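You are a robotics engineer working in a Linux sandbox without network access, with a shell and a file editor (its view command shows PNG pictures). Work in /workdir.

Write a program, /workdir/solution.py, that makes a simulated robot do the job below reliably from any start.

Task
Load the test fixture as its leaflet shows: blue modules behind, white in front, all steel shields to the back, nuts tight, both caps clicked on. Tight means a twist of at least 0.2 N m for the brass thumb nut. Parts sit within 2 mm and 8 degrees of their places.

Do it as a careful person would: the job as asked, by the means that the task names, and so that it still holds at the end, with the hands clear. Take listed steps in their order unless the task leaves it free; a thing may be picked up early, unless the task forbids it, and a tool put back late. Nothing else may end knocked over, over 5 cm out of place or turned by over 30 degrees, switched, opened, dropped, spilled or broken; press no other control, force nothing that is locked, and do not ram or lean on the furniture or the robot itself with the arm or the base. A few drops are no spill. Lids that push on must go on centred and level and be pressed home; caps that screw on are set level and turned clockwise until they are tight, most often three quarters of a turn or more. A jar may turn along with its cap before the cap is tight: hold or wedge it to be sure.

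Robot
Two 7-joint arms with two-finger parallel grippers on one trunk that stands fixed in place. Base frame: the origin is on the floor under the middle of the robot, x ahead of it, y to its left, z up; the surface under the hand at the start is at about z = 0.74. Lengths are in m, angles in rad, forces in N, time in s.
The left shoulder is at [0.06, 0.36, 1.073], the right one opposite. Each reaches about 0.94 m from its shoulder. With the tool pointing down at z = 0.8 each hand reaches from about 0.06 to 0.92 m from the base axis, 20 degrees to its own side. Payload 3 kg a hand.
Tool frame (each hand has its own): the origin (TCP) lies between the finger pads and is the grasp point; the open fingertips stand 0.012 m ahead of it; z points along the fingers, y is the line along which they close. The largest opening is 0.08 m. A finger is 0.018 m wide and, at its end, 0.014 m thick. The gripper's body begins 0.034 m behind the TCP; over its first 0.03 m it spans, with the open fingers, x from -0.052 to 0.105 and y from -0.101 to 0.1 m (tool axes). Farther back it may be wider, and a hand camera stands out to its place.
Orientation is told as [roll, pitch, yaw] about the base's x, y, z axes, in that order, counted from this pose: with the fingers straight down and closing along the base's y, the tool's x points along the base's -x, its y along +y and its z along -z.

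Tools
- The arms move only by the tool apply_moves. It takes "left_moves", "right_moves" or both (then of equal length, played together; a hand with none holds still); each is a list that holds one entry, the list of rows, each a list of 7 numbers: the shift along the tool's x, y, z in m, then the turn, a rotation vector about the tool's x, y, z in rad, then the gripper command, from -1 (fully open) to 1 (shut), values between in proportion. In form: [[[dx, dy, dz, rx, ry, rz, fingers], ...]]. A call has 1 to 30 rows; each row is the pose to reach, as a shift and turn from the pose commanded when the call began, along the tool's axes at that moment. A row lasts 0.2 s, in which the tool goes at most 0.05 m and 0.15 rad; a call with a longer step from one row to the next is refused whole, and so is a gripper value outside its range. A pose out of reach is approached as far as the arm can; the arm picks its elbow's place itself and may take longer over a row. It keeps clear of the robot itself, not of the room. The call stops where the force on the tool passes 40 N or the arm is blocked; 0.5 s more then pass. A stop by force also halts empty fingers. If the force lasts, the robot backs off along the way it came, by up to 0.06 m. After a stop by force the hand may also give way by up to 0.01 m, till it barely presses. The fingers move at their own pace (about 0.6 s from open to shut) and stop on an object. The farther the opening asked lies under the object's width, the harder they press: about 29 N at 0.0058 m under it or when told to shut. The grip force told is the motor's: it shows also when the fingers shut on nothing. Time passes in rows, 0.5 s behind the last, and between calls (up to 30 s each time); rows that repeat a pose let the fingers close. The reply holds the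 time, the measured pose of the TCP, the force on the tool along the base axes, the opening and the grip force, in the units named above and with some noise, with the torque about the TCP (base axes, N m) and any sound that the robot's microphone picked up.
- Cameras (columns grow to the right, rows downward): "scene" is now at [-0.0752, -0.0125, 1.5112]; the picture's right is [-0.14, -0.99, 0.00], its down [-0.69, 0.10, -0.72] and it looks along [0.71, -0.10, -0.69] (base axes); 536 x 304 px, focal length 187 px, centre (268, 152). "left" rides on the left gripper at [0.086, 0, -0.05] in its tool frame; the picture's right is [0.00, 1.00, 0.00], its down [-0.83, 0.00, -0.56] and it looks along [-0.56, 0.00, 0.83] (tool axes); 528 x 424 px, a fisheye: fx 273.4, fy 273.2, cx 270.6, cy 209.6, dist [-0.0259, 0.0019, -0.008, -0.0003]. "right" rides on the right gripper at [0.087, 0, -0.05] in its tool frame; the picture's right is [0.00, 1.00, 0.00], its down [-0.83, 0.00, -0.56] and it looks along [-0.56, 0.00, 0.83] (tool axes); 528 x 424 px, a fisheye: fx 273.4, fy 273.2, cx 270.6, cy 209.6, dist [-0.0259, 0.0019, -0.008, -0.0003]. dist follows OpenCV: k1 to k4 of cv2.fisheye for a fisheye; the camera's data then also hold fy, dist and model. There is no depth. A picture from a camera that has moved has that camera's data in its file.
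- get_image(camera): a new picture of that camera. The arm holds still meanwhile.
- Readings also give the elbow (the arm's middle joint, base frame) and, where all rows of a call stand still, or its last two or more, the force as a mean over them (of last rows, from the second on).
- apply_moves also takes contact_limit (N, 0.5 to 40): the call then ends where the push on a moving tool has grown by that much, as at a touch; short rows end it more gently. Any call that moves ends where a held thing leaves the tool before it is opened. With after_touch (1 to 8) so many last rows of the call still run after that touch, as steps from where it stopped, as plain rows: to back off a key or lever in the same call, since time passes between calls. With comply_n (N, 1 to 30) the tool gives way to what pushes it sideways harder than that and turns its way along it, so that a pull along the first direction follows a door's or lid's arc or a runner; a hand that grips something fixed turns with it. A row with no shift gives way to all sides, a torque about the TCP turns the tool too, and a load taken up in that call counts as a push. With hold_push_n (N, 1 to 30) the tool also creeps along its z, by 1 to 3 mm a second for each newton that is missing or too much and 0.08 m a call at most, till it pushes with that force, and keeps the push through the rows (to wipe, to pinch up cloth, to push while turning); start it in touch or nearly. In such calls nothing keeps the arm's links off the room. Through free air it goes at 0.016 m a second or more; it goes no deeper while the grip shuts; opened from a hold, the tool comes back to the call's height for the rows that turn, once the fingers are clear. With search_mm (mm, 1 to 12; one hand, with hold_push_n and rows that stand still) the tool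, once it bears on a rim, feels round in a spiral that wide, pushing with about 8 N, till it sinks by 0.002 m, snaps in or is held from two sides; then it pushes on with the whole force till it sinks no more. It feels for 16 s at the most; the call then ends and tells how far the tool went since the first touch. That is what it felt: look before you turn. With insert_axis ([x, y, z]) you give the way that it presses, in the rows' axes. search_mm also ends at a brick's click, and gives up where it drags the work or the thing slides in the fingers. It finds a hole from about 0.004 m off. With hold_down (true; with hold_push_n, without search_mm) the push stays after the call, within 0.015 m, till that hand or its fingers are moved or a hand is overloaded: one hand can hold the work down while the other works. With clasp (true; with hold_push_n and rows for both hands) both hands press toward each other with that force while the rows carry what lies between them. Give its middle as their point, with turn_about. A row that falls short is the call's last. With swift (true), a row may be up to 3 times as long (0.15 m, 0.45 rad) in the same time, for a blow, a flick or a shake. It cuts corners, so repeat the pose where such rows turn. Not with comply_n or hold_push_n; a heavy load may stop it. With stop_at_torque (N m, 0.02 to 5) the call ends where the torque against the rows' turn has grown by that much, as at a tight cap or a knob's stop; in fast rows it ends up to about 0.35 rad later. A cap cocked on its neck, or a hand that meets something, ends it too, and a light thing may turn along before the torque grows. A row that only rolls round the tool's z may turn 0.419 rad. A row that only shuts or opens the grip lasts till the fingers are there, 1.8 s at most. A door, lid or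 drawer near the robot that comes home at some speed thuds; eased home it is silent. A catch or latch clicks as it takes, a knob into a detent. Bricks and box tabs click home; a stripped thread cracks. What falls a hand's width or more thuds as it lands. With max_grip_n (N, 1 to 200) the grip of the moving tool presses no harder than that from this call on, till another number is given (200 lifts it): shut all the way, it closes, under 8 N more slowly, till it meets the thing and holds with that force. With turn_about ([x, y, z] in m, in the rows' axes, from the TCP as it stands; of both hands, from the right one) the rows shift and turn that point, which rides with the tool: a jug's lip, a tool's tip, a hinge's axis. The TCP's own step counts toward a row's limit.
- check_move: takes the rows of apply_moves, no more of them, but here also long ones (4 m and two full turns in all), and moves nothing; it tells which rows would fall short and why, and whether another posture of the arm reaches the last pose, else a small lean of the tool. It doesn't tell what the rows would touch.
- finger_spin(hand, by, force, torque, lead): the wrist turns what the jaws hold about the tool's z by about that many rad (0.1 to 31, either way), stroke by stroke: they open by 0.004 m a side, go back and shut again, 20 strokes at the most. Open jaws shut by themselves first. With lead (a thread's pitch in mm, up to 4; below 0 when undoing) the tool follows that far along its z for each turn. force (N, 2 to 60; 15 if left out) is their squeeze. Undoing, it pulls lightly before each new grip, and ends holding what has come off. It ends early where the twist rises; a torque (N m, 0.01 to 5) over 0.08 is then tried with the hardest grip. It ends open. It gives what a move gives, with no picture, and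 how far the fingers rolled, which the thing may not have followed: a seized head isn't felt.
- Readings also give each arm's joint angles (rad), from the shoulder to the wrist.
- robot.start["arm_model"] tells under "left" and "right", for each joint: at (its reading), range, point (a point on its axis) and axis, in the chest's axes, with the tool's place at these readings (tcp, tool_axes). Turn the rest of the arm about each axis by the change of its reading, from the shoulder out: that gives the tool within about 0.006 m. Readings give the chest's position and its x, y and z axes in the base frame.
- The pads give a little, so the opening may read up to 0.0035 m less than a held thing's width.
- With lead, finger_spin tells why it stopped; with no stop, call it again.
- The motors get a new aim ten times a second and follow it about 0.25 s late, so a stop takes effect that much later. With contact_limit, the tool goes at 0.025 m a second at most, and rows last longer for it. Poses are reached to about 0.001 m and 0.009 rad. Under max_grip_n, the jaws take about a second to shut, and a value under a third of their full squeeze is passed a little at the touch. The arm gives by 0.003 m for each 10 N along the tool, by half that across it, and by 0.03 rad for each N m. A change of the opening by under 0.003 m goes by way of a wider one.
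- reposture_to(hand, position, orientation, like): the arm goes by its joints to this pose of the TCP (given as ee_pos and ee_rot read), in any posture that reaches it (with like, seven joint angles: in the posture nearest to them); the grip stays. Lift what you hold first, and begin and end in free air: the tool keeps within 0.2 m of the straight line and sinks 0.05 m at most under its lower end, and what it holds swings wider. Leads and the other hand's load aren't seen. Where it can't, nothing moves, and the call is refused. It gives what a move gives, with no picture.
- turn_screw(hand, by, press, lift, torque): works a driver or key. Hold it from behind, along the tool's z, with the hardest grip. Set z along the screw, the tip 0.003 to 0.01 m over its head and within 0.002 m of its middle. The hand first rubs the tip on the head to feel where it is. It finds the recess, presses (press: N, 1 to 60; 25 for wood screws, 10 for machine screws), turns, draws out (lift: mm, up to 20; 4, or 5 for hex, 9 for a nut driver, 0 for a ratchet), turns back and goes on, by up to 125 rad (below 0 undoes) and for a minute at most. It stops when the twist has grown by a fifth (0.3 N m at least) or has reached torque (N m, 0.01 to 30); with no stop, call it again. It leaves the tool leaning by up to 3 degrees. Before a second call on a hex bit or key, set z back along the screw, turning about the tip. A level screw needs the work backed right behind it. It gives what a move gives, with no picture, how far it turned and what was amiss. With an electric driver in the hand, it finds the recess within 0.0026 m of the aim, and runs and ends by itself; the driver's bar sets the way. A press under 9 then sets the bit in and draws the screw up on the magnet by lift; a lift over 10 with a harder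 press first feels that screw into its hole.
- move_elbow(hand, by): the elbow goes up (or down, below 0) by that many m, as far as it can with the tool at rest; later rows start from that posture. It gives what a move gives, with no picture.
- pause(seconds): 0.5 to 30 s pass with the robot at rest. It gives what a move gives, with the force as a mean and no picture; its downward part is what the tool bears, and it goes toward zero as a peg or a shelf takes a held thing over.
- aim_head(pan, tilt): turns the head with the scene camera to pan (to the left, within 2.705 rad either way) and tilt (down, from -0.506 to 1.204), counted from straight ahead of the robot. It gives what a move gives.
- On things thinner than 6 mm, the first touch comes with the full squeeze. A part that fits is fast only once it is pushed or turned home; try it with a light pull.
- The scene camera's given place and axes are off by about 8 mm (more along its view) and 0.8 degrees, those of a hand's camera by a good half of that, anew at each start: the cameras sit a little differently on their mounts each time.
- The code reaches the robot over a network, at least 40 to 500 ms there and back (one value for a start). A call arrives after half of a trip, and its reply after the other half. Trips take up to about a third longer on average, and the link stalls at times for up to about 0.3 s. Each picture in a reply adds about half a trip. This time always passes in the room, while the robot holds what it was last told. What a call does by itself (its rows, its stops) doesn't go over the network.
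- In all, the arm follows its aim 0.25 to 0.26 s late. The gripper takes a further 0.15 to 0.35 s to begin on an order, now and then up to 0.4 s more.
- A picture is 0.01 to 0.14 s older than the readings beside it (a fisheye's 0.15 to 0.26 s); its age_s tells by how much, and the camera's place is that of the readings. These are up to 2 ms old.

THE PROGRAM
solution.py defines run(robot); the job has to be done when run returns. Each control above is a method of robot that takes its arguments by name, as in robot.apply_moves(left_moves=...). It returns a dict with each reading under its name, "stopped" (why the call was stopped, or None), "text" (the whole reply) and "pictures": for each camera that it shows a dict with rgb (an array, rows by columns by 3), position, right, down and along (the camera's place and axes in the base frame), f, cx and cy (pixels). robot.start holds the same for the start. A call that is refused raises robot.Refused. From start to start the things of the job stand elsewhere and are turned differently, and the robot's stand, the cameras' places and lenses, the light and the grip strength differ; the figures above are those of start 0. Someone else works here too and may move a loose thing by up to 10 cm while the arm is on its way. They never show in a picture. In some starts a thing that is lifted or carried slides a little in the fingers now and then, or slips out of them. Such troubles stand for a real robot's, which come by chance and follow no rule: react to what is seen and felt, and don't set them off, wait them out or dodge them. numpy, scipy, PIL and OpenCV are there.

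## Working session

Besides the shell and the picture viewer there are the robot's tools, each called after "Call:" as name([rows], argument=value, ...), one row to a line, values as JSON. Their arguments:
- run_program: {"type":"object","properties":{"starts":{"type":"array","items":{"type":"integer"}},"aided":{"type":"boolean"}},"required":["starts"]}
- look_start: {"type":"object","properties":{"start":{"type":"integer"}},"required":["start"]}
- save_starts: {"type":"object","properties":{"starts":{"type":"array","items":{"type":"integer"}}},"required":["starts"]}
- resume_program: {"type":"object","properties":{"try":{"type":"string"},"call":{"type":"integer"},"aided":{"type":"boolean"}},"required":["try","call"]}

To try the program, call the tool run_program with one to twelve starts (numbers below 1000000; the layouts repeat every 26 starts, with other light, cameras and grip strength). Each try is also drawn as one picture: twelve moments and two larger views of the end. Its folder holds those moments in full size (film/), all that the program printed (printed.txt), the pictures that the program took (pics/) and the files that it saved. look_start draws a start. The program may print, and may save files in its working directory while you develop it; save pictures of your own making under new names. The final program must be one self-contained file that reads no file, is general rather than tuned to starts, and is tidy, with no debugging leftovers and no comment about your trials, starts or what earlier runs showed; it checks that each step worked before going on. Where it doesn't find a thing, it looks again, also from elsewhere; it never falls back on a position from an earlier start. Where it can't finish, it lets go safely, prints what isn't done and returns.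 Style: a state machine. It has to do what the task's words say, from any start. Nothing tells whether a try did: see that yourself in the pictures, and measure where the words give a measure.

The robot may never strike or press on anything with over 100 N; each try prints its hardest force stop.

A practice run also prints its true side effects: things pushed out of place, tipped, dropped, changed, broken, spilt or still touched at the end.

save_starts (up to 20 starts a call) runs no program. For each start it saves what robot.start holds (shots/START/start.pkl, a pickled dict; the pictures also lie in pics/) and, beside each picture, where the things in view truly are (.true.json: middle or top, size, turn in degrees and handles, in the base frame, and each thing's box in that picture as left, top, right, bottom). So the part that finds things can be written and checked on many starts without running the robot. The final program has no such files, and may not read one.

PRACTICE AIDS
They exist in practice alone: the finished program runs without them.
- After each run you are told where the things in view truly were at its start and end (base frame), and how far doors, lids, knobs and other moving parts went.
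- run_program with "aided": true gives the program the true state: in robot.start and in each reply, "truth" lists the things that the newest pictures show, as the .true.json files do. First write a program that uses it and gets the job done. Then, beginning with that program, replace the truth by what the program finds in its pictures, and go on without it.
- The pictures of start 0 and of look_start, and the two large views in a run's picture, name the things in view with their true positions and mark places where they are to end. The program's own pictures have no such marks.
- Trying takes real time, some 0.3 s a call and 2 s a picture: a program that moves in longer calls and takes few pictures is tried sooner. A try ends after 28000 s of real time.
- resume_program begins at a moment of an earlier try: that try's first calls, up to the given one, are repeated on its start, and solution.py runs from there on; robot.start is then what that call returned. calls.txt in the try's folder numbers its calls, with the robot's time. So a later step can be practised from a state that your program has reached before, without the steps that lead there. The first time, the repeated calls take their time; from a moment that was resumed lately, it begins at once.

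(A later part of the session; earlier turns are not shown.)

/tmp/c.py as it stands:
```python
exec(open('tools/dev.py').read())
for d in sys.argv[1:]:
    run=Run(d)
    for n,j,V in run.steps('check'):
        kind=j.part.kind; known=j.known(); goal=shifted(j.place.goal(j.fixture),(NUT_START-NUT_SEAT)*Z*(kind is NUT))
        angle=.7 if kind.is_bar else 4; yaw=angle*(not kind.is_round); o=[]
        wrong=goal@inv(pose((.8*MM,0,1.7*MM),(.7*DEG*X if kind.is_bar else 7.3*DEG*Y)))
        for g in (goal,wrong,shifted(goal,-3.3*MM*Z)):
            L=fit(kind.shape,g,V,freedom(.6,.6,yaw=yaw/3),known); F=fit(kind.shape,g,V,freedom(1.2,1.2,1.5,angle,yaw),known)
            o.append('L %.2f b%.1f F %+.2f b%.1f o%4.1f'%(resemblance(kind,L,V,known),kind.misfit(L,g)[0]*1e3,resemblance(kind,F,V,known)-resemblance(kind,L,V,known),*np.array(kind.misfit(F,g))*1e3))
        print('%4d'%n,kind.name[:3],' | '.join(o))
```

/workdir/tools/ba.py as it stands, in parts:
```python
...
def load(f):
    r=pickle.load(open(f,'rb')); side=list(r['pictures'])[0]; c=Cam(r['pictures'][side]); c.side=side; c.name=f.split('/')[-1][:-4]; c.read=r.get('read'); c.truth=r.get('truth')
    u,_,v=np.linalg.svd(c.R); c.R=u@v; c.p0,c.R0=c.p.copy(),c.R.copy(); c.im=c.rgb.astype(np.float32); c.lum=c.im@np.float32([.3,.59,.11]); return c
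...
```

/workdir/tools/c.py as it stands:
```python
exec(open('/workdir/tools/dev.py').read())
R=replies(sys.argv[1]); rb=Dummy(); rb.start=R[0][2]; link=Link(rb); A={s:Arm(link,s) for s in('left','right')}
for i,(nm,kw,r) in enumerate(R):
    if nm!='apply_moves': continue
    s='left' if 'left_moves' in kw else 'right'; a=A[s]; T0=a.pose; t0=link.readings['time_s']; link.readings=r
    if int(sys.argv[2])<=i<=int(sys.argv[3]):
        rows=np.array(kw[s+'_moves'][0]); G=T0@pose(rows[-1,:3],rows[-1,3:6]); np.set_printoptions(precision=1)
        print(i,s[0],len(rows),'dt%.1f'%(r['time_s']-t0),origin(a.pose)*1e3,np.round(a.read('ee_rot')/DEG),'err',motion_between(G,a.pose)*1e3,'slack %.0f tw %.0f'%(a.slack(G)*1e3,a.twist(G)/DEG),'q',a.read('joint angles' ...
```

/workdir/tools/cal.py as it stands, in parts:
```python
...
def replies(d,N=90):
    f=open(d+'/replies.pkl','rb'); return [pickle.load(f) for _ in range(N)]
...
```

Call:
run_program(starts=[70,71,72,73,74,75], aided=true)

```text
start 70: the program ran to its end; ended at 2373 s after 931 calls; force stops 0; side effects: none; picture: runs/039_start70/film.png
truly, at the start (base frame, m): nest bar middle [0.927, -0.4, 0.749], turned -85.0 degrees; contact bar middle [0.739, -0.335, 0.746], turned -89.0 degrees; blue sensor module middle [0.846, 0.328, 0.748], turned -98.0 degrees; blue sensor module middle [0.84, 0.287, 0.748], turned -98.0 degrees; blue sensor module middle [0.835, 0.247, 0.748], turned -98.0 degrees; blue sensor module middle [0.829, 0.206, 0.748], turned -98.0 degrees; blue sensor module middle [0.824, 0.166, 0.748], turned -98.0 degrees; nest bar middle [0.819, -0.391, 0.749], turned -88.0 degrees; contact bar middle [0.658, -0.4, 0.746], turned -84.0 degrees; white sensor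 module middle [0.794, 0.335, 0.748], turned 82.0 degrees; white sensor module middle [0.789, 0.294, 0.748], turned 82.0 degrees; white sensor module middle [0.783, 0.254, 0.748], turned 82.0 degrees; white sensor module middle [0.778, 0.213, 0.748], turned 82.0 degrees; white sensor module middle [0.772, 0.173, 0.748], turned 82.0 degrees; brass thumb nut middle [0.614, 0.323, 0.747], turned -92.0 degrees; brass thumb nut middle [0.632, 0.142, 0.747], turned -63.0 degrees
truly, at the end (base frame, m): nest bar middle [0.778, -0.051, 0.763], turned 90.0 degrees; contact bar middle [0.85, -0.05, 0.777], turned 90.0 degrees; blue sensor module middle [0.846, 0.328, 0.748], turned -98.0 degrees; blue sensor module middle [0.84, 0.287, 0.748], turned -98.0 degrees; blue sensor module middle [0.835, 0.247, 0.748], turned -98.0 degrees; blue sensor module middle [0.85, -0.011, 0.766], turned -90.0 degrees; blue sensor module middle [0.85, -0.049, 0.766], turned -90.0 degrees; nest bar middle [0.85, -0.05, 0.763], turned -90.0 degrees; contact bar middle [0.658, -0.4, 0.746], turned -84.0 degrees; white sensor module middle [0.794, 0.335, 0.748], turned 82.0 degrees; white sensor module middle [0.789, 0.294, 0.748], turned 82.0 degrees; white sensor module middle [0.783, 0.254, 0.748], turned 82.0 degrees; white sensor module middle [0.778, 0.213, 0.748], turned 82.0 degrees; white sensor module middle [0.778, -0.09, 0.766], turned -90.0 degrees; brass thumb nut middle [0.765, 0.165, 0.751], turned -87.0 degrees; brass thumb nut middle [0.632, 0.142, 0.747], turned -63.0 degrees

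start 71: the program ran to its end; ended at 1956 s after 847 calls; force stops 0; side effects: none; picture: runs/039_start71/film.png
truly, at the start (base frame, m): nest bar middle [0.893, -0.372, 0.749], turned -91.0 degrees; contact bar middle [0.753, -0.338, 0.746], turned -90.0 degrees; blue sensor module middle [0.824, 0.315, 0.748], turned -77.0 degrees; blue sensor module middle [0.833, 0.275, 0.748], turned -77.0 degrees; blue sensor module middle [0.842, 0.235, 0.748], turned -77.0 degrees; blue sensor module middle [0.851, 0.195, 0.748], turned -77.0 degrees; blue sensor module middle [0.86, 0.155, 0.748], turned -77.0 degrees; nest bar middle [0.818, -0.404, 0.749], turned -98.0 degrees; contact bar middle [0.64, -0.381, 0.746], turned -86.0 degrees; white sensor module middle [0.773, 0.304, 0.748], turned 103.0 degrees; white sensor module middle [0.782, 0.264, 0.748], turned 103.0 degrees; white sensor module middle [0.791, 0.224, 0.748], turned 103.0 degrees; white sensor module middle [0.8, 0.184, 0.748], turned 103.0 degrees; white sensor module middle [0.809, 0.144, 0.748], turned 103.0 degrees; brass thumb nut middle [0.605, 0.318, 0.747], turned -122.0 degrees; brass thumb nut middle [0.687, 0.275, 0.747], turned -85.0 degrees
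truly, at the end (base frame, m): nest bar middle [0.849, -0.051, 0.763], turned -90.0 degrees; contact bar middle [0.85, -0.051, 0.777], turned -90.0 degrees; blue sensor module middle [0.824, 0.315, 0.748], turned -77.0 degrees; blue sensor module middle [0.833, 0.275, 0.748], turned -77.0 degrees; blue sensor module middle [0.842, 0.235, 0.748], turned -77.0 degrees; blue sensor module middle [0.849, -0.014, 0.766], turned -90.0 degrees; blue sensor module middle [0.849, -0.051, 0.766], turned -90.0 degrees; nest bar middle [0.776, -0.05, 0.763], turned -90.0 degrees; contact bar middle [0.64, -0.381, 0.746], turned -86.0 degrees; white sensor module middle [0.773, 0.304, 0.748], turned 103.0 degrees; white sensor module middle [0.782, 0.264, 0.748], turned 103.0 degrees; white sensor module middle [0.791, 0.224, 0.748], turned 103.0 degrees; white sensor module middle [0.801, 0.184, 0.748], turned 103.0 degrees; white sensor module middle [0.777, -0.089, 0.766], turned -90.0 degrees; brass thumb nut middle [0.6, 0.328, 0.752], turned 168.0 degrees; brass thumb nut middle [0.687, 0.275, 0.747], turned -85.0 degrees

start 72: the program ran to its end; ended at 3097 s after 941 calls; force stops 0; side effects: none; picture: runs/039_start72/film.png
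truly, at the start (base frame, m): nest bar middle [0.876, -0.385, 0.749], turned -88.0 degrees; contact bar middle [0.736, -0.354, 0.746], turned -86.0 degrees; blue sensor module middle [0.823, 0.352, 0.748], turned -86.0 degrees; blue sensor module middle [0.826, 0.311, 0.748], turned -86.0 degrees; blue sensor module middle [0.829, 0.27, 0.748], turned -86.0 degrees; blue sensor module middle [0.832, 0.229, 0.748], turned -86.0 degrees; blue sensor module middle [0.835, 0.188, 0.748], turned -86.0 degrees; nest bar middle [0.787, -0.396, 0.749], turned -91.0 degrees; contact bar middle [0.645, -0.279, 0.746], turned -88.0 degrees; white sensor module middle [0.771, 0.348, 0.748], turned 94.0 degrees; white sensor module middle [0.774, 0.307, 0.748], turned 94.0 degrees; white sensor module middle [0.777, 0.266, 0.748], turned 94.0 degrees; white sensor module middle [0.78, 0.225, 0.748], turned 94.0 degrees; white sensor module middle [0.783, 0.184, 0.748], turned 94.0 degrees; brass thumb nut middle [0.639, 0.282, 0.747], turned -117.0 degrees; brass thumb nut middle [0.607, 0.178, 0.747], turned -81.0 degrees
truly, at the end (base frame, m): nest bar middle [0.796, -0.064, 0.771], turned -87.0 degrees; contact bar middle [0.736, -0.354, 0.746], turned -86.0 degrees; blue sensor module middle [0.829, 0.27, 0.748], turned -86.0 degrees; blue sensor module middle [0.832, 0.229, 0.748], turned -86.0 degrees; blue sensor module middle [0.835, 0.188, 0.748], turned -86.0 degrees; nest bar middle [0.785, -0.048, 0.802], turned -88.0 degrees; contact bar middle [0.645, -0.279, 0.746], turned -88.0 degrees; white sensor module middle [0.777, 0.266, 0.748], turned 94.0 degrees; white sensor module middle [0.78, 0.225, 0.748], turned 94.0 degrees; white sensor module middle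 [0.783, 0.184, 0.748], turned 94.0 degrees; brass thumb nut middle [0.639, 0.282, 0.747], turned -117.0 degrees; brass thumb nut middle [0.607, 0.178, 0.747], turned -81.0 degrees; brass thumb nut middle [0.799, 0.117, 0.747], turned -75.0 degrees; brass thumb nut middle [0.652, 0.114, 0.747], turned -77.0 degrees; red coding cap middle [0.611, 0.003, 0.752], turned -58.0 degrees; yellow coding cap middle [0.704, -0.118, 0.752], turned -82.0 degrees

start 73: the program ran to its end; ended at 2886 s after 1058 calls; force stops 0; side effects: none; picture: runs/039_start73/film.png
truly, at the start (base frame, m): nest bar middle [0.891, -0.372, 0.749], turned -90.0 degrees; contact bar middle [0.727, -0.37, 0.746], turned -89.0 degrees; blue sensor module middle [0.832, 0.379, 0.748], turned -86.0 degrees; blue sensor module middle [0.835, 0.339, 0.748], turned -86.0 degrees; blue sensor module middle [0.838, 0.298, 0.748], turned -86.0 degrees; blue sensor module middle [0.841, 0.257, 0.748], turned -86.0 degrees; blue sensor module middle [0.844, 0.216, 0.748], turned -86.0 degrees; nest bar middle [0.814, -0.344, 0.749], turned -85.0 degrees; contact bar middle [0.578, -0.324, 0.746], turned -88.0 degrees; white sensor module middle [0.78, 0.376, 0.748], turned 94.0 degrees; white sensor module middle [0.783, 0.335, 0.748], turned 94.0 degrees; white sensor module middle [0.786, 0.294, 0.748], turned 94.0 degrees; white sensor module middle [0.789, 0.253, 0.748], turned 94.0 degrees; white sensor module middle [0.792, 0.212, 0.748], turned 94.0 degrees; brass thumb nut middle [0.66, 0.302, 0.747], turned -102.0 degrees; brass thumb nut middle [0.659, 0.213, 0.747], turned -82.0 degrees
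truly, at the end (base frame, m): nest bar middle [0.778, -0.05, 0.763], turned -90.0 degrees; contact bar middle [0.727, -0.37, 0.746], turned -89.0 degrees; blue sensor module middle [0.822, 0.376, 0.748], turned -91.0 degrees; blue sensor module middle [0.822, 0.335, 0.748], turned -91.0 degrees; blue sensor module middle [0.821, 0.294, 0.748], turned -91.0 degrees; blue sensor module middle [0.848, -0.014, 0.766], turned -90.0 degrees; blue sensor module middle [0.849, -0.052, 0.766], turned -90.0 degrees; nest bar middle [0.849, -0.051, 0.763], turned -90.0 degrees; contact bar middle [0.849, -0.051, 0.777], turned -90.0 degrees; white sensor module middle [0.771, 0.377, 0.748], turned 89.0 degrees; white sensor module middle [0.77, 0.336, 0.748], turned 89.0 degrees; white sensor module middle [0.769, 0.295, 0.748], turned 89.0 degrees; white sensor module middle [0.778, -0.088, 0.766], turned -91.0 degrees; white sensor module middle [0.694, 0.019, 0.753], turned -81.0 degrees; brass thumb nut middle [0.808, 0.129, 0.747], turned -95.0 degrees; brass thumb nut middle [0.659, 0.213, 0.747], turned -82.0 degrees

start 74: the program ran to its end; ended at 2440 s after 966 calls; force stops 1, the hardest at 40 N; side effects: none; picture: runs/039_start74/film.png
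truly, at the start (base frame, m): nest bar middle [0.93, -0.381, 0.749], turned -73.0 degrees; contact bar middle [0.634, -0.341, 0.746], turned -93.0 degrees; blue sensor module middle [0.836, 0.321, 0.748], turned -92.0 degrees; blue sensor module middle [0.835, 0.28, 0.748], turned -92.0 degrees; blue sensor module middle [0.833, 0.239, 0.748], turned -92.0 degrees; blue sensor module middle [0.832, 0.198, 0.748], turned -92.0 degrees; blue sensor module middle [0.83, 0.157, 0.748], turned -92.0 degrees; nest bar middle [0.815, -0.365, 0.749], turned -90.0 degrees; contact bar middle [0.714, -0.365, 0.746], turned -108.0 degrees; white sensor module middle [0.785, 0.323, 0.748], turned 88.0 degrees; white sensor module middle [0.783, 0.282, 0.748], turned 88.0 degrees; white sensor module middle [0.781, 0.241, 0.748], turned 88.0 degrees; white sensor module middle [0.78, 0.2, 0.748], turned 88.0 degrees; white sensor module middle [0.778, 0.159, 0.748], turned 88.0 degrees; brass thumb nut middle [0.601, 0.283, 0.747], turned -89.0 degrees; brass thumb nut middle [0.703, 0.254, 0.747], turned -125.0 degrees
truly, at the end (base frame, m): nest bar middle [0.778, -0.05, 0.763], turned 90.0 degrees; contact bar middle [0.85, -0.051, 0.777], turned -90.0 degrees; blue sensor module middle [0.837, 0.321, 0.748], turned -92.0 degrees; blue sensor module middle [0.835, 0.28, 0.748], turned -92.0 degrees; blue sensor module middle [0.833, 0.239, 0.748], turned -92.0 degrees; blue sensor module middle [0.849, -0.013, 0.766], turned -90.0 degrees; blue sensor module middle [0.849, -0.052, 0.766], turned -90.0 degrees; nest bar middle [0.849, -0.051, 0.763], turned -90.0 degrees; contact bar middle [0.714, -0.365, 0.746], turned -108.0 degrees; white sensor module middle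 [0.785, 0.323, 0.748], turned 88.0 degrees; white sensor module middle [0.783, 0.282, 0.748], turned 88.0 degrees; white sensor module middle [0.781, 0.241, 0.748], turned 88.0 degrees; white sensor module middle [0.78, 0.2, 0.748], turned 88.0 degrees; white sensor module middle [0.778, -0.088, 0.766], turned -90.0 degrees; brass thumb nut middle [0.712, 0.232, 0.754], turned 98.0 degrees; brass thumb nut middle [0.702, 0.255, 0.747], turned -126.0 degrees

start 75: the program ran to its end; ended at 4342 s after 1368 calls; force stops 2, the hardest at 40 N; side effects: none; picture: runs/039_start75/film.png
truly, at the start (base frame, m): nest bar middle [0.885, -0.34, 0.749], turned -97.0 degrees; contact bar middle [0.722, -0.395, 0.746], turned -92.0 degrees; blue sensor module middle [0.821, 0.371, 0.748], turned -87.0 degrees; blue sensor module middle [0.824, 0.33, 0.748], turned -87.0 degrees; blue sensor module middle [0.826, 0.289, 0.748], turned -87.0 degrees; blue sensor module middle [0.828, 0.248, 0.748], turned -87.0 degrees; blue sensor module middle [0.83, 0.208, 0.748], turned -87.0 degrees; nest bar middle [0.8, -0.359, 0.749], turned -85.0 degrees; contact bar middle [0.611, -0.238, 0.746], turned -91.0 degrees; white sensor module middle [0.769, 0.369, 0.748], turned 93.0 degrees; white sensor module middle [0.772, 0.328, 0.748], turned 93.0 degrees; white sensor module middle [0.774, 0.287, 0.748], turned 93.0 degrees; white sensor module middle [0.776, 0.246, 0.748], turned 93.0 degrees; white sensor module middle [0.778, 0.205, 0.748], turned 93.0 degrees; brass thumb nut middle [0.652, 0.251, 0.747], turned -83.0 degrees; brass thumb nut middle [0.629, 0.175, 0.747], turned -88.0 degrees
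truly, at the end (base frame, m): nest bar middle [0.778, -0.051, 0.763], turned -90.0 degrees; contact bar middle [0.722, -0.395, 0.746], turned -92.0 degrees; blue sensor module middle [0.85, -0.012, 0.766], turned -90.0 degrees; blue sensor module middle [0.85, -0.05, 0.766], turned -90.0 degrees; nest bar middle [0.85, -0.051, 0.763], turned -90.0 degrees; contact bar middle [0.85, -0.05, 0.777], turned -90.0 degrees; white sensor module middle [0.777, -0.089, 0.766], turned -90.0 degrees; brass thumb nut middle [0.786, 0.129, 0.747], turned -77.0 degrees; brass thumb nut middle [0.849, 0.071, 0.789], turned 161.0 degrees; red coding cap middle [0.733, 0.004, 0.766], turned -3.0 degrees; yellow coding cap middle [0.669, 0.023, 0.752], turned -92.0 degrees; blue t-shirt middle [0.655, 0.754, 0.755], its own corners (two of the hem, then the upper outer ends) [[0.94, 0.835, 0.742], [0.948, 0.794, 0.755], [0.603, 0.929, 0.752], [0.598, 0.928, 0.741]], the middle of its top edge [0.499, 0.774, 0.752], 31% lying open; flat module tray middle [0.8, 0.288, 0.743], turned -87.0 degrees
```

```bash
cd /workdir; for s in 70 71 72 73 74 75; do echo "== $s"; grep -v '^  ' runs/039_start$s/log.txt | grep -v "done$" | grep -v 'slipped out' | cut -c1-110 | uniq -c; done
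```

```text
== 70
      1 DROP front nest bar  [ 861.1 -279.7  814.2]
      1 DROP no. 3 blue module  [677.7 123.7 783.6]
      1 DROP no. 4 blue module  [847.  -14.6 797.1]
      1 FORCED SHOVE no. 4 blue module
      1 no. 4 blue module: the part seems to have been moved
      1 DROP no. 2 white module  [773.9 -79.5 794.5]
      1 FORCED SHOVE no. 2 white module
      1 DROP back contact bar  [ 815.6 -150.4  835.2]
      1 DROP back left thumb nut  [817.9 107.9 826. ]
      1 DROP left red cap  [733.3   4.  805.4]
      1 FORCED SHOVE left red cap
      2 left red cap: the fingers met something on the way down
      1 The fixture is loaded.
      1 cpu 416 calls 931
== 71
      1 DROP front nest bar  [ 797.7 -487.7  804.5]
      1 DROP no. 3 blue module  [774.9  64.6 825.9]
      1 FORCED SHOVE no. 3 blue module
      1 no. 3 blue module: the fingers met something on the way down
      1 DROP no. 4 blue module  [757.6 100.  825.3]
      1 FORCED SHOVE no. 4 blue module
      1 DROP no. 2 white module  [711.6 -50.3 791.7]
      1 no. 2 white module: the part seems to have been moved
      1 DROP back contact bar tip [ 751.  -357.8  868.1]
      1 DROP back left thumb nut tip [631.8 292.2 815.7]
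      1 FORCED SHOVE back left thumb nut
      1 DROP left red cap  [732.9   5.7 803.7]
      1 FORCED SHOVE left red cap
      1 The fixture is loaded.
      1 cpu 236 calls 847
== 72
      1 DROP front nest bar  [ 776.9 -171.7  847. ]
     12 front nest bar: the part does not go in
      1 Not done: front nest bar, no. 3 blue module, no. 4 blue module, no. 2 white module, back contact bar, back lef
      1 cpu 1013 calls 941
== 73
      1 DROP front nest bar  [ 780.6 -176.7  847. ]
      1 FORCED SHOVE front nest bar
      1 DROP no. 3 blue module  [802.4  27.7 826.7]
      1 FORCED SHOVE no. 3 blue module
      1 DROP no. 4 blue module tip [774.5  98.2 855.3]
      1 DROP no. 2 white module  [752.8 -44.9 796.4]
      1 no. 2 white module: the part is not where it was
      1 FORCED SHOVE no. 2 white module
      1 DROP back contact bar tip [ 604.8 -318.3  827.8]
      1 FORCED SHOVE back contact bar
      1 DROP back left thumb nut  [853.9  71.  826. ]
      1 FORCED SHOVE back left thumb nut
      1 DROP left red cap  [721.5 -71.  799.9]
      1 FORCED SHOVE left red cap
      1 The fixture is loaded.
      1 cpu 729 calls 1058
== 74
      1 DROP front nest bar tip [ 680.1 -203.8  874.8]
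      1 FORCED SHOVE front nest bar
      1 DROP no. 3 blue module  [747.2  69.3 825.3]
      1 DROP no. 4 blue module  [797.7 189.  783. ]
      1 DROP no. 2 white module  [693.5 -19.5 787.4]
      1 FORCED SHOVE no. 2 white module
      1 DROP back contact bar tip [ 653.5 -329.6  828.2]
      1 FORCED SHOVE back contact bar
      1 DROP back left thumb nut tip [716.1 186.6 827.2]
      1 FORCED SHOVE back left thumb nut
      1 DROP left red cap  [635.7 -51.2 787. ]
      1 FORCED SHOVE left red cap
      1 The fixture is loaded.
      1 cpu 541 calls 966
== 75
      1 DROP front nest bar  [ 788.6 -207.7  843.4]
      1 FORCED SHOVE front nest bar
      1 DROP no. 3 blue module  [804.8  27.6 826.9]
      1 DROP no. 4 blue module tip [734.4  78.4 855.1]
      2 no. 4 blue module: the fingers met something on the way down
      1 DROP no. 2 white module  [759.3 -50.5 795.3]
      1 FORCED SHOVE no. 2 white module
      1 DROP back contact bar tip [810.  -99.8 867.5]
      1 back contact bar: the right arm stopped: stopped in row 30 (right hand): the arm was blocked; the commanded po
      1 back contact bar: the fingers met something on the way down
      1 back contact bar: the right arm stopped: stopped in row 3 (right hand): the arm was blocked (hand on something
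      1 back contact bar: the right arm stopped: stopped in row 5 (right hand): the arm was blocked; the commanded pos
      1 back contact bar: the right arm stopped: it fell short
      1 back contact bar: the right arm stopped: stopped in row 5 (right hand): the arm was blocked (forearm on someth
      1 back contact bar: the right arm stopped: stopped in row 29 (right hand): the arm was blocked (hand on somethin
      1 back contact bar: the right arm stopped: stopped in row 30 (right hand): the force on the tool passed its limi
      1 back contact bar: the right arm stopped: stopped in row 4 (right hand): the arm was blocked (forearm on someth
      1 DROP back left thumb nut  [839.8  80.2 826.8]
      1 DROP left red cap  [703.6 -74.2 788.4]
      1 FORCED SHOVE left red cap
      1 The fixture is loaded.
      1 cpu 1041 calls 1368
```

```bash
cd /workdir; sed -n 1,48p runs/039_start72/log.txt | cut -c1-200
```

```text
  #19-49 t113 c4 calibrate [733.2 -49.7 753.6] -0.4
  #49-66 t151 c12 survey NE NE CO CO BL BL BL BL BL NU NU NU NU WH WH WH WH WH RE YE fur 2
  #66-70 t170 c1 inspect match=0.84 looks 1 at [ 787.6 -395.3  747.9] yaw -1.1 tilt 0.0 TRUE[-0.6 -0.7  1.1] y-1 t0
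  #70-70 t170 c0 plan right final head -1 z [10.  0.] at [   0.  -122.    22.9] -> [849.4 -49.8] -0
  #70-74 t179 c0 pick pixels_off=0.60 w 23.7 g 26
  #75-81 t198 c1 align match=0.64 at [849.3 -49.1 823. ] yaw 0.3 tilt 0.6 TRUE[-0.3  0.1  1. ] y0 t0
  #81-85 t209 c0 insert short=0.25
  #85-89 t216 c1 check match=0.80 beside=0.76 over=0.00 at [849.3 -50.1 761.9] yaw -0.2 tilt 0.0 TRUE[-0.3  0.1  1.1] y0 t0
back nest bar done
  #89-93 t224 c1 inspect match=0.74 looks 1 at [ 876.2 -384.5  747.9] yaw -177.7 tilt 0.0 TRUE[-0.2 -0.5  1.1] y2 t0
  #93-93 t224 c0 plan right final head 2 z [-20.   0.] at [  0.  122.   23.9] -> [777.4 -49.7] 180
  #93-97 t232 c0 pick pixels_off=1.31 w 24.1 g 26
DROP front nest bar  [ 776.9 -171.7  847. ]
front nest bar: the part slipped out of the fingers
  #101-115 t324 c82 inspect match=0.65 looks 3 at [849. -50. 761.] yaw -0.2 tilt 0.9 TRUE[0. 0. 2.] y0 t0
  #115-132 t381 c15 survey NE! CO BL BL BL BL BL NU NU NU NU WH WH WH WH WH RE YE CO fur 2
  #132-141 t438 c69 inspect match=0.49 looks 2 at [849.5 -49.8 761.6] yaw -0.2 tilt 0.6 TRUE[-0.5 -0.2  1.4] y0 t0
  #141-141 t438 c0 plan right final head -0 z [10.  0.] at [   0.  -122.    22.9] -> [777.4 -49.7] -0
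  #141-146 t483 c0 pick pixels_off=0.74 w 23.9 g 26
  #147-153 t501 c1 align match=0.70 at [776.8 -49.6 823. ] yaw 0.0 tilt 0.6 TRUE[ 0.2 -0.4  1. ] y0 t1
      #155 stopped in row 13 (right hand): the force on  [0.2, 0.0, 0.2]
  #153-155 t507 c0 insert short=33.90
  #156-162 t523 c1 align match=0.70 at [776.4 -49.9 822.1] yaw 0.0 tilt 0.8 TRUE[-0.4 -0.1  0.9] y0 t1
      #164 stopped in row 13 (right hand): the force on  [0.6, -0.6, -1.4]
  #162-164 t529 c0 insert short=33.90
  #165-171 t546 c1 align match=0.72 at [777.2 -49.7 823.3] yaw -0.1 tilt 0.3 TRUE[-0.2 -0.3  0.7] y0 t1
      #173 stopped in row 13 (right hand): the force on  [0.2, -0.5, 0.3]
  #171-173 t552 c0 insert short=34.29
  #174-180 t568 c1 align match=0.71 at [778.2 -50.9 822.1] yaw -0.0 tilt 0.4 TRUE[-0.2 -0.1  0.9] y0 t1
      #182 stopped in row 13 (right hand): the force on  [-1.4, 0.0, -0.7]
  #180-182 t574 c0 insert short=33.07
front nest bar: the part does not go in
  #186-195 t628 c74 inspect match=0.51 looks 2 at [849.5 -50.4 761.8] yaw -0.0 tilt 0.6 TRUE[-0.5 -0.6  1.2] y0 t0
  #195-195 t628 c0 plan left final head -0 z [20.  0.] at [  0.  122.   23.9] -> [777.4 -49.7] -0
  #195-199 t667 c0 pick pixels_off=0.68 w 23.7 g 26
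  #200-206 t684 c1 align match=0.79 at [776.7 -49.  823.6] yaw -0.1 tilt 0.3 TRUE[-0.7 -1.   0.4] y0 t1
      #208 stopped in row 14 (left hand): the force on   [-0.7, -0.6, -0.4]
  #206-208 t690 c0 insert short=34.08
  #209-215 t706 c1 align match=0.77 at [776.6 -49.8 822.3] yaw -0.1 tilt 0.5 TRUE[-0.6 -0.2  0.7] y0 t1
      #217 stopped in row 14 (left hand): the force on   [-0.1, -0.8, -0.2]
  #215-217 t712 c0 insert short=34.06
  #218-224 t728 c1 align match=0.77 at [777.  -49.8 821.9] yaw -0.1 tilt 0.5 TRUE[-0.  -0.2  1.1] y0 t1
      #226 stopped in row 14 (left hand): the force on   [-0.7, 0.7, -0.1]
  #224-226 t734 c0 insert short=33.57
  #227-233 t750 c1 align match=0.77 at [777.8 -48.3 821.5] yaw 0.0 tilt 1.0 TRUE[-0.8 -0.7  1.5] y0 t1
      #235 stopped in row 13 (left hand): the force on   [0.6, -0.3, 0.7]
  #233-235 t756 c0 insert short=33.52
front nest bar: the part does not go in
```

```bash
cd /workdir; n=$(grep -n 'DROP back contact' runs/039_start75/log.txt | cut -d: -f1); sed -n "$((n-3)),$((n+62))p" runs/039_start75/log.txt | cut -c1-230
```

```text
  #580-584 t1868 c1 inspect match=0.81 looks 1 at [ 611.3 -238.3  744.6] yaw -0.6 tilt 0.0 TRUE[-0.3  0.3  1.4] y-1 t0
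  #584-584 t1868 c0 plan right final head 87 z [10.  14.8] at [ -1.4 -19.   19.8] -> [849.9 -50.2] -0
  #584-588 t1880 c0 pick pixels_off=0.68 w 15.3 g 21
DROP back contact bar tip [810.  -99.8 867.5]
back contact bar: the part slipped out of the fingers
  #593-602 t1922 c40 inspect match=0.59 looks 2 at [806.4 -81.  761.3] yaw 0.6 tilt 90.0 TRUE[-0.4  0.   0.7] y1 t90
  #602-620 t1996 c19 survey CO BL BL BL NU NU NU NU WH WH WH WH RE YE CO! fur 2
  #620-630 t2041 c33 inspect match=0.73 looks 2 at [804.3 -72.1 765.1] yaw 179.3 tilt 115.1 TRUE[ 1.7 -8.9 -3.1] y1 t90
  #630-630 t2041 c0 plan right over head -270 z [58.6 19.5] at [-10.3 -37.9   0.5] -> [600.   0.] -45
  #630-634 t2082 c0 pick pixels_off=3.93 w 10.4 g 21
      #635 stopped in row 30 (right hand): the arm was   [-0.4, -0.1, -1.2]
back contact bar: the right arm stopped: stopped in row 30 (right hand): the arm was blocked; the commanded pose is now the measured one
  #640-648 t2124 c33 inspect match=0.58 looks 2 at [804.2 -81.3 761.3] yaw 0.4 tilt 90.0 TRUE[-1.2  0.3  0.7] y1 t90
      #652 stopped in row 9 (left hand): the force on t  [-0.1, 0.0, -0.3]
  #648-652 t2171 c1 shove left [806.4  75.8 770.7] [806.9   5.8 770.7]
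back contact bar: the fingers met something on the way down
  #653-663 t2199 c16 inspect match=0.69 looks 2 at [802.7 -75.  765.7] yaw 179.9 tilt 113.0 TRUE[ 0.3 -6.  -3.7] y1 t90
  #663-681 t2258 c9 survey CO! CO BL BL BL NU NU NU NU WH WH WH WH RE YE fur 2
  #681-691 t2293 c32 inspect match=0.61 looks 2 at [804.  -81.  761.3] yaw 0.5 tilt 90.0 TRUE[-1.  -0.   0.7] y1 t90
  #691-697 t2348 c1 shove left [805.6  72.1 770.7] [806.2   2.1 770.7]
  #697-706 t2380 c9 inspect match=0.65 looks 2 at [ 804.4 -145.1  761.3] yaw 0.5 tilt 90.0 TRUE[-0.4  0.1  0.7] y1 t90
  #706-724 t2423 c9 survey CO! CO BL BL BL NU NU NU NU WH WH WH WH RE YE fur 2
  #724-733 t2456 c1 inspect match=0.65 looks 2 at [ 804.3 -145.1  761.3] yaw 0.5 tilt 90.0 TRUE[-0.3  0.1  0.7] y1 t90
  #733-733 t2456 c0 plan right over head -269 z [89.7  0. ] at [ -6.  -76.    5.6] -> [600.   0.] -45
  #733-737 t2467 c0 pick pixels_off=0.18 w 10.7 g 21
      #739 stopped in row 3 (right hand): the arm was b  [-0.1, 0.2, 1.7]
back contact bar: the right arm stopped: stopped in row 3 (right hand): the arm was blocked (hand on something outside); the commanded pose is now the measured one
  #743-751 t2509 c31 inspect match=0.59 looks 2 at [ 806.3 -140.1  761.3] yaw 0.2 tilt 90.0 TRUE[-0.3  0.1  0.7] y0 t90
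  #751-751 t2509 c0 plan right over head -270 z [70. 20.] at [ -8.4 -76.    5.6] -> [600.   0.] -45
  #751-755 t2549 c0 pick pixels_off=0.88 w 10.5 g 21
      #757 stopped in row 5 (right hand): the arm was b  [0.4, 1.0, 0.0]
back contact bar: the right arm stopped: stopped in row 5 (right hand): the arm was blocked; the commanded pose is now the measured one
  #762-770 t2595 c25 inspect match=0.60 looks 2 at [ 806.6 -139.6  760.2] yaw 0.2 tilt 88.1 TRUE[-0.6 -0.4  1.8] y0 t90
  #770-788 t2662 c17 survey CO BL BL BL NU NU NU NU WH WH WH WH RE YE CO! fur 2
  #788-797 t2704 c27 inspect match=0.58 looks 2 at [ 806.7 -139.5  761.3] yaw 0.1 tilt 90.0 TRUE[-0.7 -0.5  0.7] y0 t90
  #797-797 t2704 c0 plan right over head -270 z [89.7  0. ] at [ -6.  -76.    5.6] -> [600.   0.] -45
  #797-801 t2741 c0 pick pixels_off=0.96 w 10.9 g 20
back contact bar: the right arm stopped: it fell short
  #807-815 t2784 c36 inspect match=0.60 looks 2 at [ 807.2 -138.4  761.3] yaw -0.2 tilt 90.0 TRUE[-0.2 -0.6  0.7] y0 t90
  #815-815 t2784 c0 plan right over head 90 z [70. 20.] at [ -8.4 -76.    5.6] -> [600.   0.] -45
  #815-819 t2824 c0 pick pixels_off=0.62 w 10.6 g 20
      #821 stopped in row 5 (right hand): the arm was b  [-0.2, -0.3, -1.3]
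back contact bar: the right arm stopped: stopped in row 5 (right hand): the arm was blocked (forearm on something outside); the commanded pose is now the measured one
  #826-834 t2870 c36 inspect match=0.67 looks 2 at [ 805.1 -139.5  763.6] yaw 179.5 tilt 115.7 TRUE[ 1.9  1.5 -1.6] y0 t90
  #834-834 t2870 c0 plan right over head 90 z [64.3 -0.1] at [ -4.3 -76.    3.3] -> [600.   0.] -45
  #834-838 t2911 c0 pick pixels_off=2.78 w 10.7 g 21
      #839 stopped in row 29 (right hand): the arm was   [0.5, 0.0, -0.9]
back contact bar: the right arm stopped: stopped in row 29 (right hand): the arm was blocked (hand on something outside); the commanded pose is now the measured one
  #843-851 t2950 c28 inspect match=0.58 looks 2 at [ 806.  -137.9  761.3] yaw -0.4 tilt 90.0 TRUE[ 0.  -0.1  0.7] y0 t90
  #851-870 t3022 c19 survey BL BL BL NU NU NU NU WH WH WH WH RE YE CO! CO fur 2
  #870-879 t3066 c29 inspect match=0.61 looks 2 at [ 806.1 -137.7  761.3] yaw -0.5 tilt 90.0 TRUE[-0.1 -0.3  0.7] y0 t90
  #879-879 t3066 c0 plan right over head 90 z [89.7  0. ] at [ -6.  -76.    5.6] -> [600.   0.] -45
  #879-883 t3105 c0 pick pixels_off=0.62 w 10.7 g 21
      #884 stopped in row 30 (right hand): the force on  [0.8, -0.1, -0.5]
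back contact bar: the right arm stopped: stopped in row 30 (right hand): the force on the tool passed its limit at 40 N (the readings are from after the stop); the commanded pose is now the measured one
  #889-897 t3145 c31 inspect match=0.57 looks 2 at [ 807.9 -138.2  761.3] yaw -0.9 tilt 90.0 TRUE[-0.9  0.2  0.7] y-1 t90
  #897-897 t3145 c0 plan right over head 89 z [70. 20.] at [ -8.4 -76.    5.6] -> [600.   0.] -45
  #897-901 t3186 c0 pick pixels_off=0.88 w 10.8 g 21
      #903 stopped in row 4 (right hand): the arm was b  [-0.4, 0.3, -0.8]
back contact bar: the right arm stopped: stopped in row 4 (right hand): the arm was blocked (forearm on something outside); the commanded pose is now the measured one
  #908-916 t3230 c30 inspect match=0.60 looks 2 at [ 808.7 -137.8  761.3] yaw -0.9 tilt 90.0 TRUE[-0.7 -0.2  0.7] y-1 t90
  #916-916 t3230 c0 plan right over head 89 z [ 70. -20.] at [ -8.4 -76.    5.6] -> [600.   0.] 45
  #916-920 t3270 c0 pick pixels_off=0.28 w 10.8 g 21
  #921-931 t3304 c1 hand_over at [599.9   4.9 928.7] yaw -90.7 tilt 92.4 TRUE[-0.9  1.1  0.3] y90 t90
  #935-939 t3323 c1 inspect match=0.83 looks 1 at [ 644.  -146.4  744.6] yaw -0.3 tilt 0.0 TRUE[ 0.  -0.6  1.4] y0 t0
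  #939-939 t3323 c0 plan right final head 87 z [10.  14.8] at [ -1.4 -19.   19.8] -> [849.9 -50.2] -0
```

```bash
cd /workdir; cat tools/insp.py; n=$(grep -n 'passed its limit\|force on the tool pa' runs/039_start74/log.txt | cut -d: -f1); python3 - <<'EOF'
import pickle,numpy as np
np.set_printoptions(precision=3,suppress=True)
for s in (74,75):
    f=open(f'/workdir/runs/039_start{s}/replies.pkl','rb'); i=0
    while True:
        try: n,kw,r=pickle.load(f)
        except EOFError: break
        st=r.get('stopped') or ''
        if 'limit at 40' in st or 'blocked' in st:
            side='right' if 'right_moves' in kw else 'left'
            print(s,i,st[:90],r[side+'_ee_pos'],r[side+'_ee_rot'],r[side+'_width'])
        i+=1
EOF
```

```text
exec(open('/workdir/tools/dev.py').read())
np.set_printoptions(precision=0)
ALL='-a' in sys.argv
for d in [a for a in sys.argv[1:] if a[0]!='-']:
    d,*only=d.split(':'); R=Run(d); seen=[]
    for n,j,V in R.steps('inspect'):
        if len(V)<2 or not j.part or (only and str(n) not in only): continue
        k=j.part.kind; t=time.time(); places=Relief.CELLS[::2,::2][j.inset[::2,::2]>4*MM]; rel=j.relief()
        if not only and not ALL and resemblance(k,resting_pose(k,j.part.pose,V,rel,j.known()),V,j.known())>.7: continue
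        if not only and sum(norm(origin(j.part.pose)-p)<.02 and q is k for p,q in seen)>=2: continue
        seen.append((origin(j.part.pose),k))
        m,T=find_again(k,j.part.pose,V,places,rel,j.known()); c=apply(T,k.middle)
        L=sorted([x for v in V for x in v.truth or [] if all(w in x['name'] for w in k.name.split())],key=lambda x:norm(np.array(x['centre'])-c))[:1]
        print(d[4:],n,k.name[:5],len(V),'%.2f'%m,'%.0fs'%(time.time()-t),c*1e3,'y%.0f t%.0f'%(heading_of(T[:3,0])/DEG,tilt_of(T)/DEG),*['TRUE %s y%.0f t%.0f'%((np.array(x['centre'])-c)*1e3,x['yaw']+90,x['tilt']) for x in L],flush=True)
74 96 stopped in row 9 (right hand): the force on the tool passed its limit at 40 N (the reading [0.8862, -0.2668, 0.7631] [0.003, -0.438, 0.285] 0.0355
75 322 stopped in row 8 (left hand): the force on the tool passed its limit at 40 N (the readings [0.6777, 0.1226, 0.753] [0.004, -0.087, -0.519] 0.0145
75 635 stopped in row 30 (right hand): the arm was blocked; the commanded pose is now the measure [0.6301, -0.0351, 0.9216] [2.162, -0.058, -0.578] 0.0104
75 739 stopped in row 3 (right hand): the arm was blocked (hand on something outside); the comman [0.6545, -0.0987, 0.9376] [-2.485, 0.737, -0.295] 0.0109
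75 757 stopped in row 5 (right hand): the arm was blocked; the commanded pose is now the measured [0.6226, -0.0756, 0.9385] [2.412, 0.314, -0.707] 0.0105
75 821 stopped in row 5 (right hand): the arm was blocked (forearm on something outside); the com [0.6264, -0.0754, 0.9272] [2.417, 0.316, -0.7] 0.0106
75 839 stopped in row 29 (right hand): the arm was blocked (hand on something outside); the comma [0.6331, -0.0804, 0.9175] [2.223, -0.45, -0.319] 0.0107
75 884 stopped in row 30 (right hand): the force on the tool passed its limit at 40 N (the readin [0.6663, -0.1063, 0.9207] [-2.429, 0.49, 0.555] 0.0107
75 903 stopped in row 4 (right hand): the arm was blocked (forearm on something outside); the com [0.6267, -0.0745, 0.9271] [2.417, 0.33, -0.7] 0.0108
```

```bash
cd /workdir; n=$(grep -n 'DROP no. 2 white' runs/039_start73/log.txt | cut -d: -f1); sed -n "$((n)),$((n+16))p" runs/039_start73/log.txt | cut -c1-170; echo; grep -h ' shove ' runs/039_start7*/log.txt | cut -c1-120
```

```text
DROP no. 2 white module  [752.8 -44.9 796.4]
no. 2 white module: the part slipped out of the fingers
  #498-506 t1534 c36 inspect match=0.14 looks 2 at [ 717.1 -152.7  760.5] yaw 92.7 tilt 90.0
no. 2 white module: the part is not where it was
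  #506-523 t1593 c17 survey CO CO BL BL BL NU NU NU NU WH WH WH WH RE YE WH fur 2
  #523-527 t1616 c1 inspect match=0.80 looks 1 at [790.  254.  746.6] yaw -175.1 tilt 0.0 TRUE[-1.  -1.   1.4] y184 t0
FORCED SHOVE no. 2 white module
  #527-532 t1633 c0 shove left [817.8 256.3 758.7] [777.9 252.9 758.7]
  #532-536 t1639 c1 inspect match=0.73 looks 1 at [755.4 250.5 746.6] yaw -178.7 tilt 0.0 TRUE[-0.4 -0.5  1.4] y180 t0
  #536-554 t1676 c20 survey WH CO BL BL BL NU NU NU NU WH WH WH RE YE CO WH fur 2
  #554-559 t1707 c1 inspect match=0.79 looks 1 at [756.3 250.2 746.6] yaw -179.7 tilt 0.0 TRUE[-1.3 -0.2  1.4] y180 t0
  #559-559 t1707 c0 plan left final head 0 z [20. -0.] at [ 0.   0.  16.2] -> [777.3 -88.1] -0
  #559-564 t1716 c0 pick pixels_off=1.26 w 14.3 g 21
  #566-567 t1724 c0 check_grasp slid=0.00 at [776.8 -88.2 775.3] yaw -0.2 tilt 0.0 TRUE[1.2 0.2 1.7] y-1 t0
      #569 stopped in row 5 (left hand): the force on t  [0.4, -0.3, 0.1]
  #567-572 t1732 c0 insert short=0.10
  #572-576 t1739 c1 check match=0.89 beside=0.30 over=0.00 at [778.4 -87.9 764.6] yaw -0.1 tilt 0.0 TRUE[-0.4 -0.1  1.4] y-1 t0

  #284-289 t740 c1 shove left [819.8 -21.1 773.8] [815.2  18.7 773.8]
  #446-450 t1277 c1 shove left [749.8   8.6 769.1] [746.2 -31.3 769.1]
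  #862-866 t2227 c0 shove left [700.3 -32.6 769.1] [740.3 -32.6 769.1]
  #211-215 t501 c0 shove left [706.  126.5 755.3] [746.  126.7 755.3]
  #337-341 t795 c0 shove left [683.6 156.8 755.3] [723.6 156.5 755.3]
  #581-585 t1391 c0 shove right [576.2  43.9 755.3] [616.2  43.9 755.3]
  #801-805 t1865 c0 shove left [699.8 -17.6 769.3] [739.8 -17.6 769.3]
  #143-147 t426 c0 shove right [ 887.7 -528.6  757.5] [ 887.7 -488.6  757.5]
  #260-264 t781 c2 shove left [776.3 118.1 755.9] [737.  125.6 755.9]
  #527-532 t1633 c0 shove left [817.8 256.3 758.7] [777.9 252.9 758.7]
  #618-622 t1867 c0 shove right [ 643.1 -147.8  755.4] [ 638.1 -187.5  755.4]
  #711-715 t2107 c0 shove right [615.8  98.8 754.7] [655.8  98.8 754.7]
  #982-987 t2713 c1 shove right [ 684.8 -153.2  754.7] [ 691.  -192.7  754.7]
  #150-155 t464 c0 shove left [855.5  -2.  785.6] [836.  -36.9 785.6]
  #451-456 t1281 c0 shove right [657.9 -21.3 755.2] [665.9  17.9 755.2]
  #557-562 t1523 c0 shove right [ 661.2 -458.9  755.2] [ 666.3 -419.2  755.2]
  #685-690 t1857 c0 shove right [696.4  -4.5 755.2] [696.4  35.5 755.2]
  #913-917 t2340 c0 shove right [612.2 -51.7 755.2] [652.2 -51.6 755.2]
  #139-143 t384 c0 shove right [ 820.8 -306.   768.8] [ 819.3 -266.1  768.8]
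  #521-526 t1729 c0 shove right [700.6  34.2 754.8] [699.   74.2 754.8]
  #648-652 t2171 c1 shove left [806.4  75.8 770.7] [806.9   5.8 770.7]
  #691-697 t2348 c1 shove left [805.6  72.1 770.7] [806.2   2.1 770.7]
  #1313-1318 t4207 c0 shove right [ 691.9 -123.7  754.8] [691.9 -83.7 754.8]
```

```bash
cd /workdir; python3 tools/c.py runs/039_start74 93 101 | cut -c1-230; grep -n '#9[0-9]-\|#10[0-9]-' runs/039_start74/log.txt | cut -c1-170; python3 tools/c.py runs/039_start75 317 325 | cut -c1-230;  grep -n '#3[012][0-9]-' runs/039_start75/log.txt | cut -c1-170
```

```text
94 r 12 dt4.1 [ 885.4 -268.2  787.9] [  0. -25.  16.] err [ 0.5  0.6 -1.4 -0.6 -0.8 -3.3] slack 42 tw 30 q [-0.17, 1.19, 0.4, 1.13, -0.48, 0.46, 0.02] F [ 0.  -0.4  0.1] w35.5 
96 r 9 dt2.6 [ 886.2 -266.8  763.1] [  0. -25.  16.] err [ 0.8  1.3 -0.8  0.1 -0.  -0.1] slack 37 tw 31 q [-0.15, 1.25, 0.39, 1.08, -0.48, 0.45, 0.01] F [0.8 0.2 0.2] w35.5 ): the force on the tool passed its limit 
97 r 2 dt1.4 [ 886.1 -266.9  763.1] [  0. -25.  16.] err [-0.1 -0.1 -0.  -0.  -0.  -3. ] slack 36 tw 31 q [-0.15, 1.25, 0.39, 1.08, -0.48, 0.45, 0.01] F [-0.2  0.2  0.2] w23.8 
98 r 19 dt4.5 [ 804.9 -298.3  776.8] [ -0. -25.  60.] err [-0.6  0.6  1.7  0.5 -2.4  2. ] slack 91 tw -25 q [-0.56, 1.16, 0.75, 1.48, -0.5, 0.55, -0.89] F [-0.   0.1 -2.4] w23.8 
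99 r 9 dt2.4 [ 805.2 -300.4  763. ] [  0. -25.  60.] err [-0.1 -1.7 -1.   0.8  1.2 -1.2] slack 89 tw -26 q [-0.56, 1.19, 0.74, 1.45, -0.5, 0.55, -0.9] F [-0.2  0.4  1.9] w23.8 
100 r 2 dt1.8 [ 805.7 -300.5  763. ] [  0. -25.  60.] err [ 0.5 -0.1  0.   0.   0.   0. ] slack 89 tw -26 q [-0.56, 1.19, 0.74, 1.45, -0.5, 0.55, -0.9] F [-0.3  0.1  0.1] w30.7 
101 r 4 dt1.5 [ 806.1 -299.7  791.4] [  0. -25.  60.] err [ 0.4  0.8 -1.6  0.  -0.   0. ] slack 94 tw -26 q [-0.57, 1.13, 0.76, 1.48, -0.48, 0.57, -0.89] F [ 0.2 -0.4  0.1] w30.7 
11:  #93-93 t213 c0 plan right via head 16 z [25.  0.] at [-10.  122.   24.2] -> [ 916. -352.] 60
13:  #93-97 t221 c0 pick pixels_off=0.26 w 23.8 g 44
14:  #101-105 t239 c1 inspect match=0.85 looks 1 at [ 916.4 -353.8  748. ] yaw 59.9 tilt 0.0 TRUE[-0.4  0.8  1. ] y60 t0
15:  #105-105 t239 c0 plan right final head 60 z [0. 0.] at [  0.  122.   21.5] -> [777.5 -51. ] 180
16:  #105-109 t248 c0 pick pixels_off=0.41 w 23.8 g 44
317 l 13 dt5.1 [828.8 248.7 781.8] [ 0. -5.  2.] err [ 0.4  0.7 -0.3  2.1  1.7 -5. ] slack 42 tw -56 q [0.09, 1.08, 0.09, 1.15, -0.12, 0.84, 0.24] F [-0.2  0.  -0.2] w25.3 
319 l 9 dt3.4 [829.6 247.1 757. ] [ 0. -5.  2.] err [ 0.7 -1.6 -0.8 -0.   0.7 -0.7] slack 37 tw -56 q [0.09, 1.14, 0.09, 1.11, -0.13, 0.82, 0.24] F [-0.1 -0.4  0.9] w25.3 
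320 l 2 dt1.7 [829.4 247.1 757.2] [ 0. -5.  2.] err [-0.2  0.   0.2  0.   0.   0. ] slack 36 tw -56 q [0.09, 1.14, 0.09, 1.11, -0.13, 0.82, 0.24] F [-0.1 -0.   0.7] w14.5 
321 l 14 dt3.8 [676.7 123.6 764.1] [  0.  -5. -30.] err [-1.3  0.6 -1.   2.7 -6.8  8.9] slack 152 tw -35 q [0.14, 0.79, 0.22, 1.8, -0.3, 0.5, 0.03] F [-0.1  0.1 -0.3] w14.5 
322 l 8 dt2.5 [677.7 122.6 753. ] [  0.  -5. -30.] err [ 0.7 -1.   0.5  1.8  1.  -0.1] slack 151 tw -36 q [0.15, 0.82, 0.22, 1.78, -0.3, 0.49, 0.04] F [-0.1  0.   0.3] w14.5 : the force on the tool passed its limit a
323 l 2 dt1.7 [677.8 122.6 753. ] [  0.  -5. -30.] err [ 0.1  0.   0.  -1.  -1.7  0. ] slack 150 tw -36 q [0.15, 0.82, 0.22, 1.78, -0.3, 0.49, 0.04] F [-0.1 -0.2  0. ] w21.6 
324 l 4 dt1.7 [678.2 123.4 782.9] [  0.  -5. -30.] err [ 0.5  0.8 -0.1  0.   0.  -0. ] slack 156 tw -36 q [0.14, 0.75, 0.23, 1.81, -0.29, 0.52, 0.03] F [ 0.3 -0.3 -0.1] w21.6 
325 l 9 dt3.2 [670.3  75.7 797.2] [ -0.   0. -30.] err [ 0.4 -0.6  1.5 -2.5  3.7  1.6] slack 131 tw -40 q [0.21, 0.78, 0.25, 1.69, -0.26, 0.71, 0.07] F [ 0.1  0.  -0.2] w21.6 
54:  #301-302 t898 c0 check_grasp slid=1.00 at [851.3 -51.5 776.4] yaw 0.1 tilt 0.1 TRUE[-0.3 -0.5  2.6] y0 t1
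56:  #302-307 t908 c0 insert short=-0.80
57:  #307-311 t915 c1 check match=0.63 beside=1.29 over=0.00 at [851.9 -49.9 764.7] yaw -0.0 tilt 0.0 TRUE[-1.9 -0.1  1.3] y0 t0
59:  #311-316 t930 c1 inspect match=0.80 looks 1 at [829.1 248.6 746.7] yaw 2.3 tilt 0.0 TRUE[-1.1 -0.6  1.3] y3 t0
60:  #316-316 t930 c0 plan left via head 2 z [5. 0.] at [ 0.   0.  14.5] -> [678. 124.] -30
61:  #316-320 t940 c0 pick pixels_off=1.17 w 14.5 g 21
63:  #324-328 t956 c1 inspect match=0.86 looks 1 at [677.3 124.6 742.7] yaw -29.2 tilt 0.0 TRUE[-1.3 -0.6  1.3] y-29 t0
64:  #328-328 t956 c0 plan right final head -209 z [30. -0.] at [ 0.   0.  16.7] -> [850.9 -12.7] 0
65:  #328-335 t976 c0 pick pixels_off=1.76 w 14.1 g 21
```

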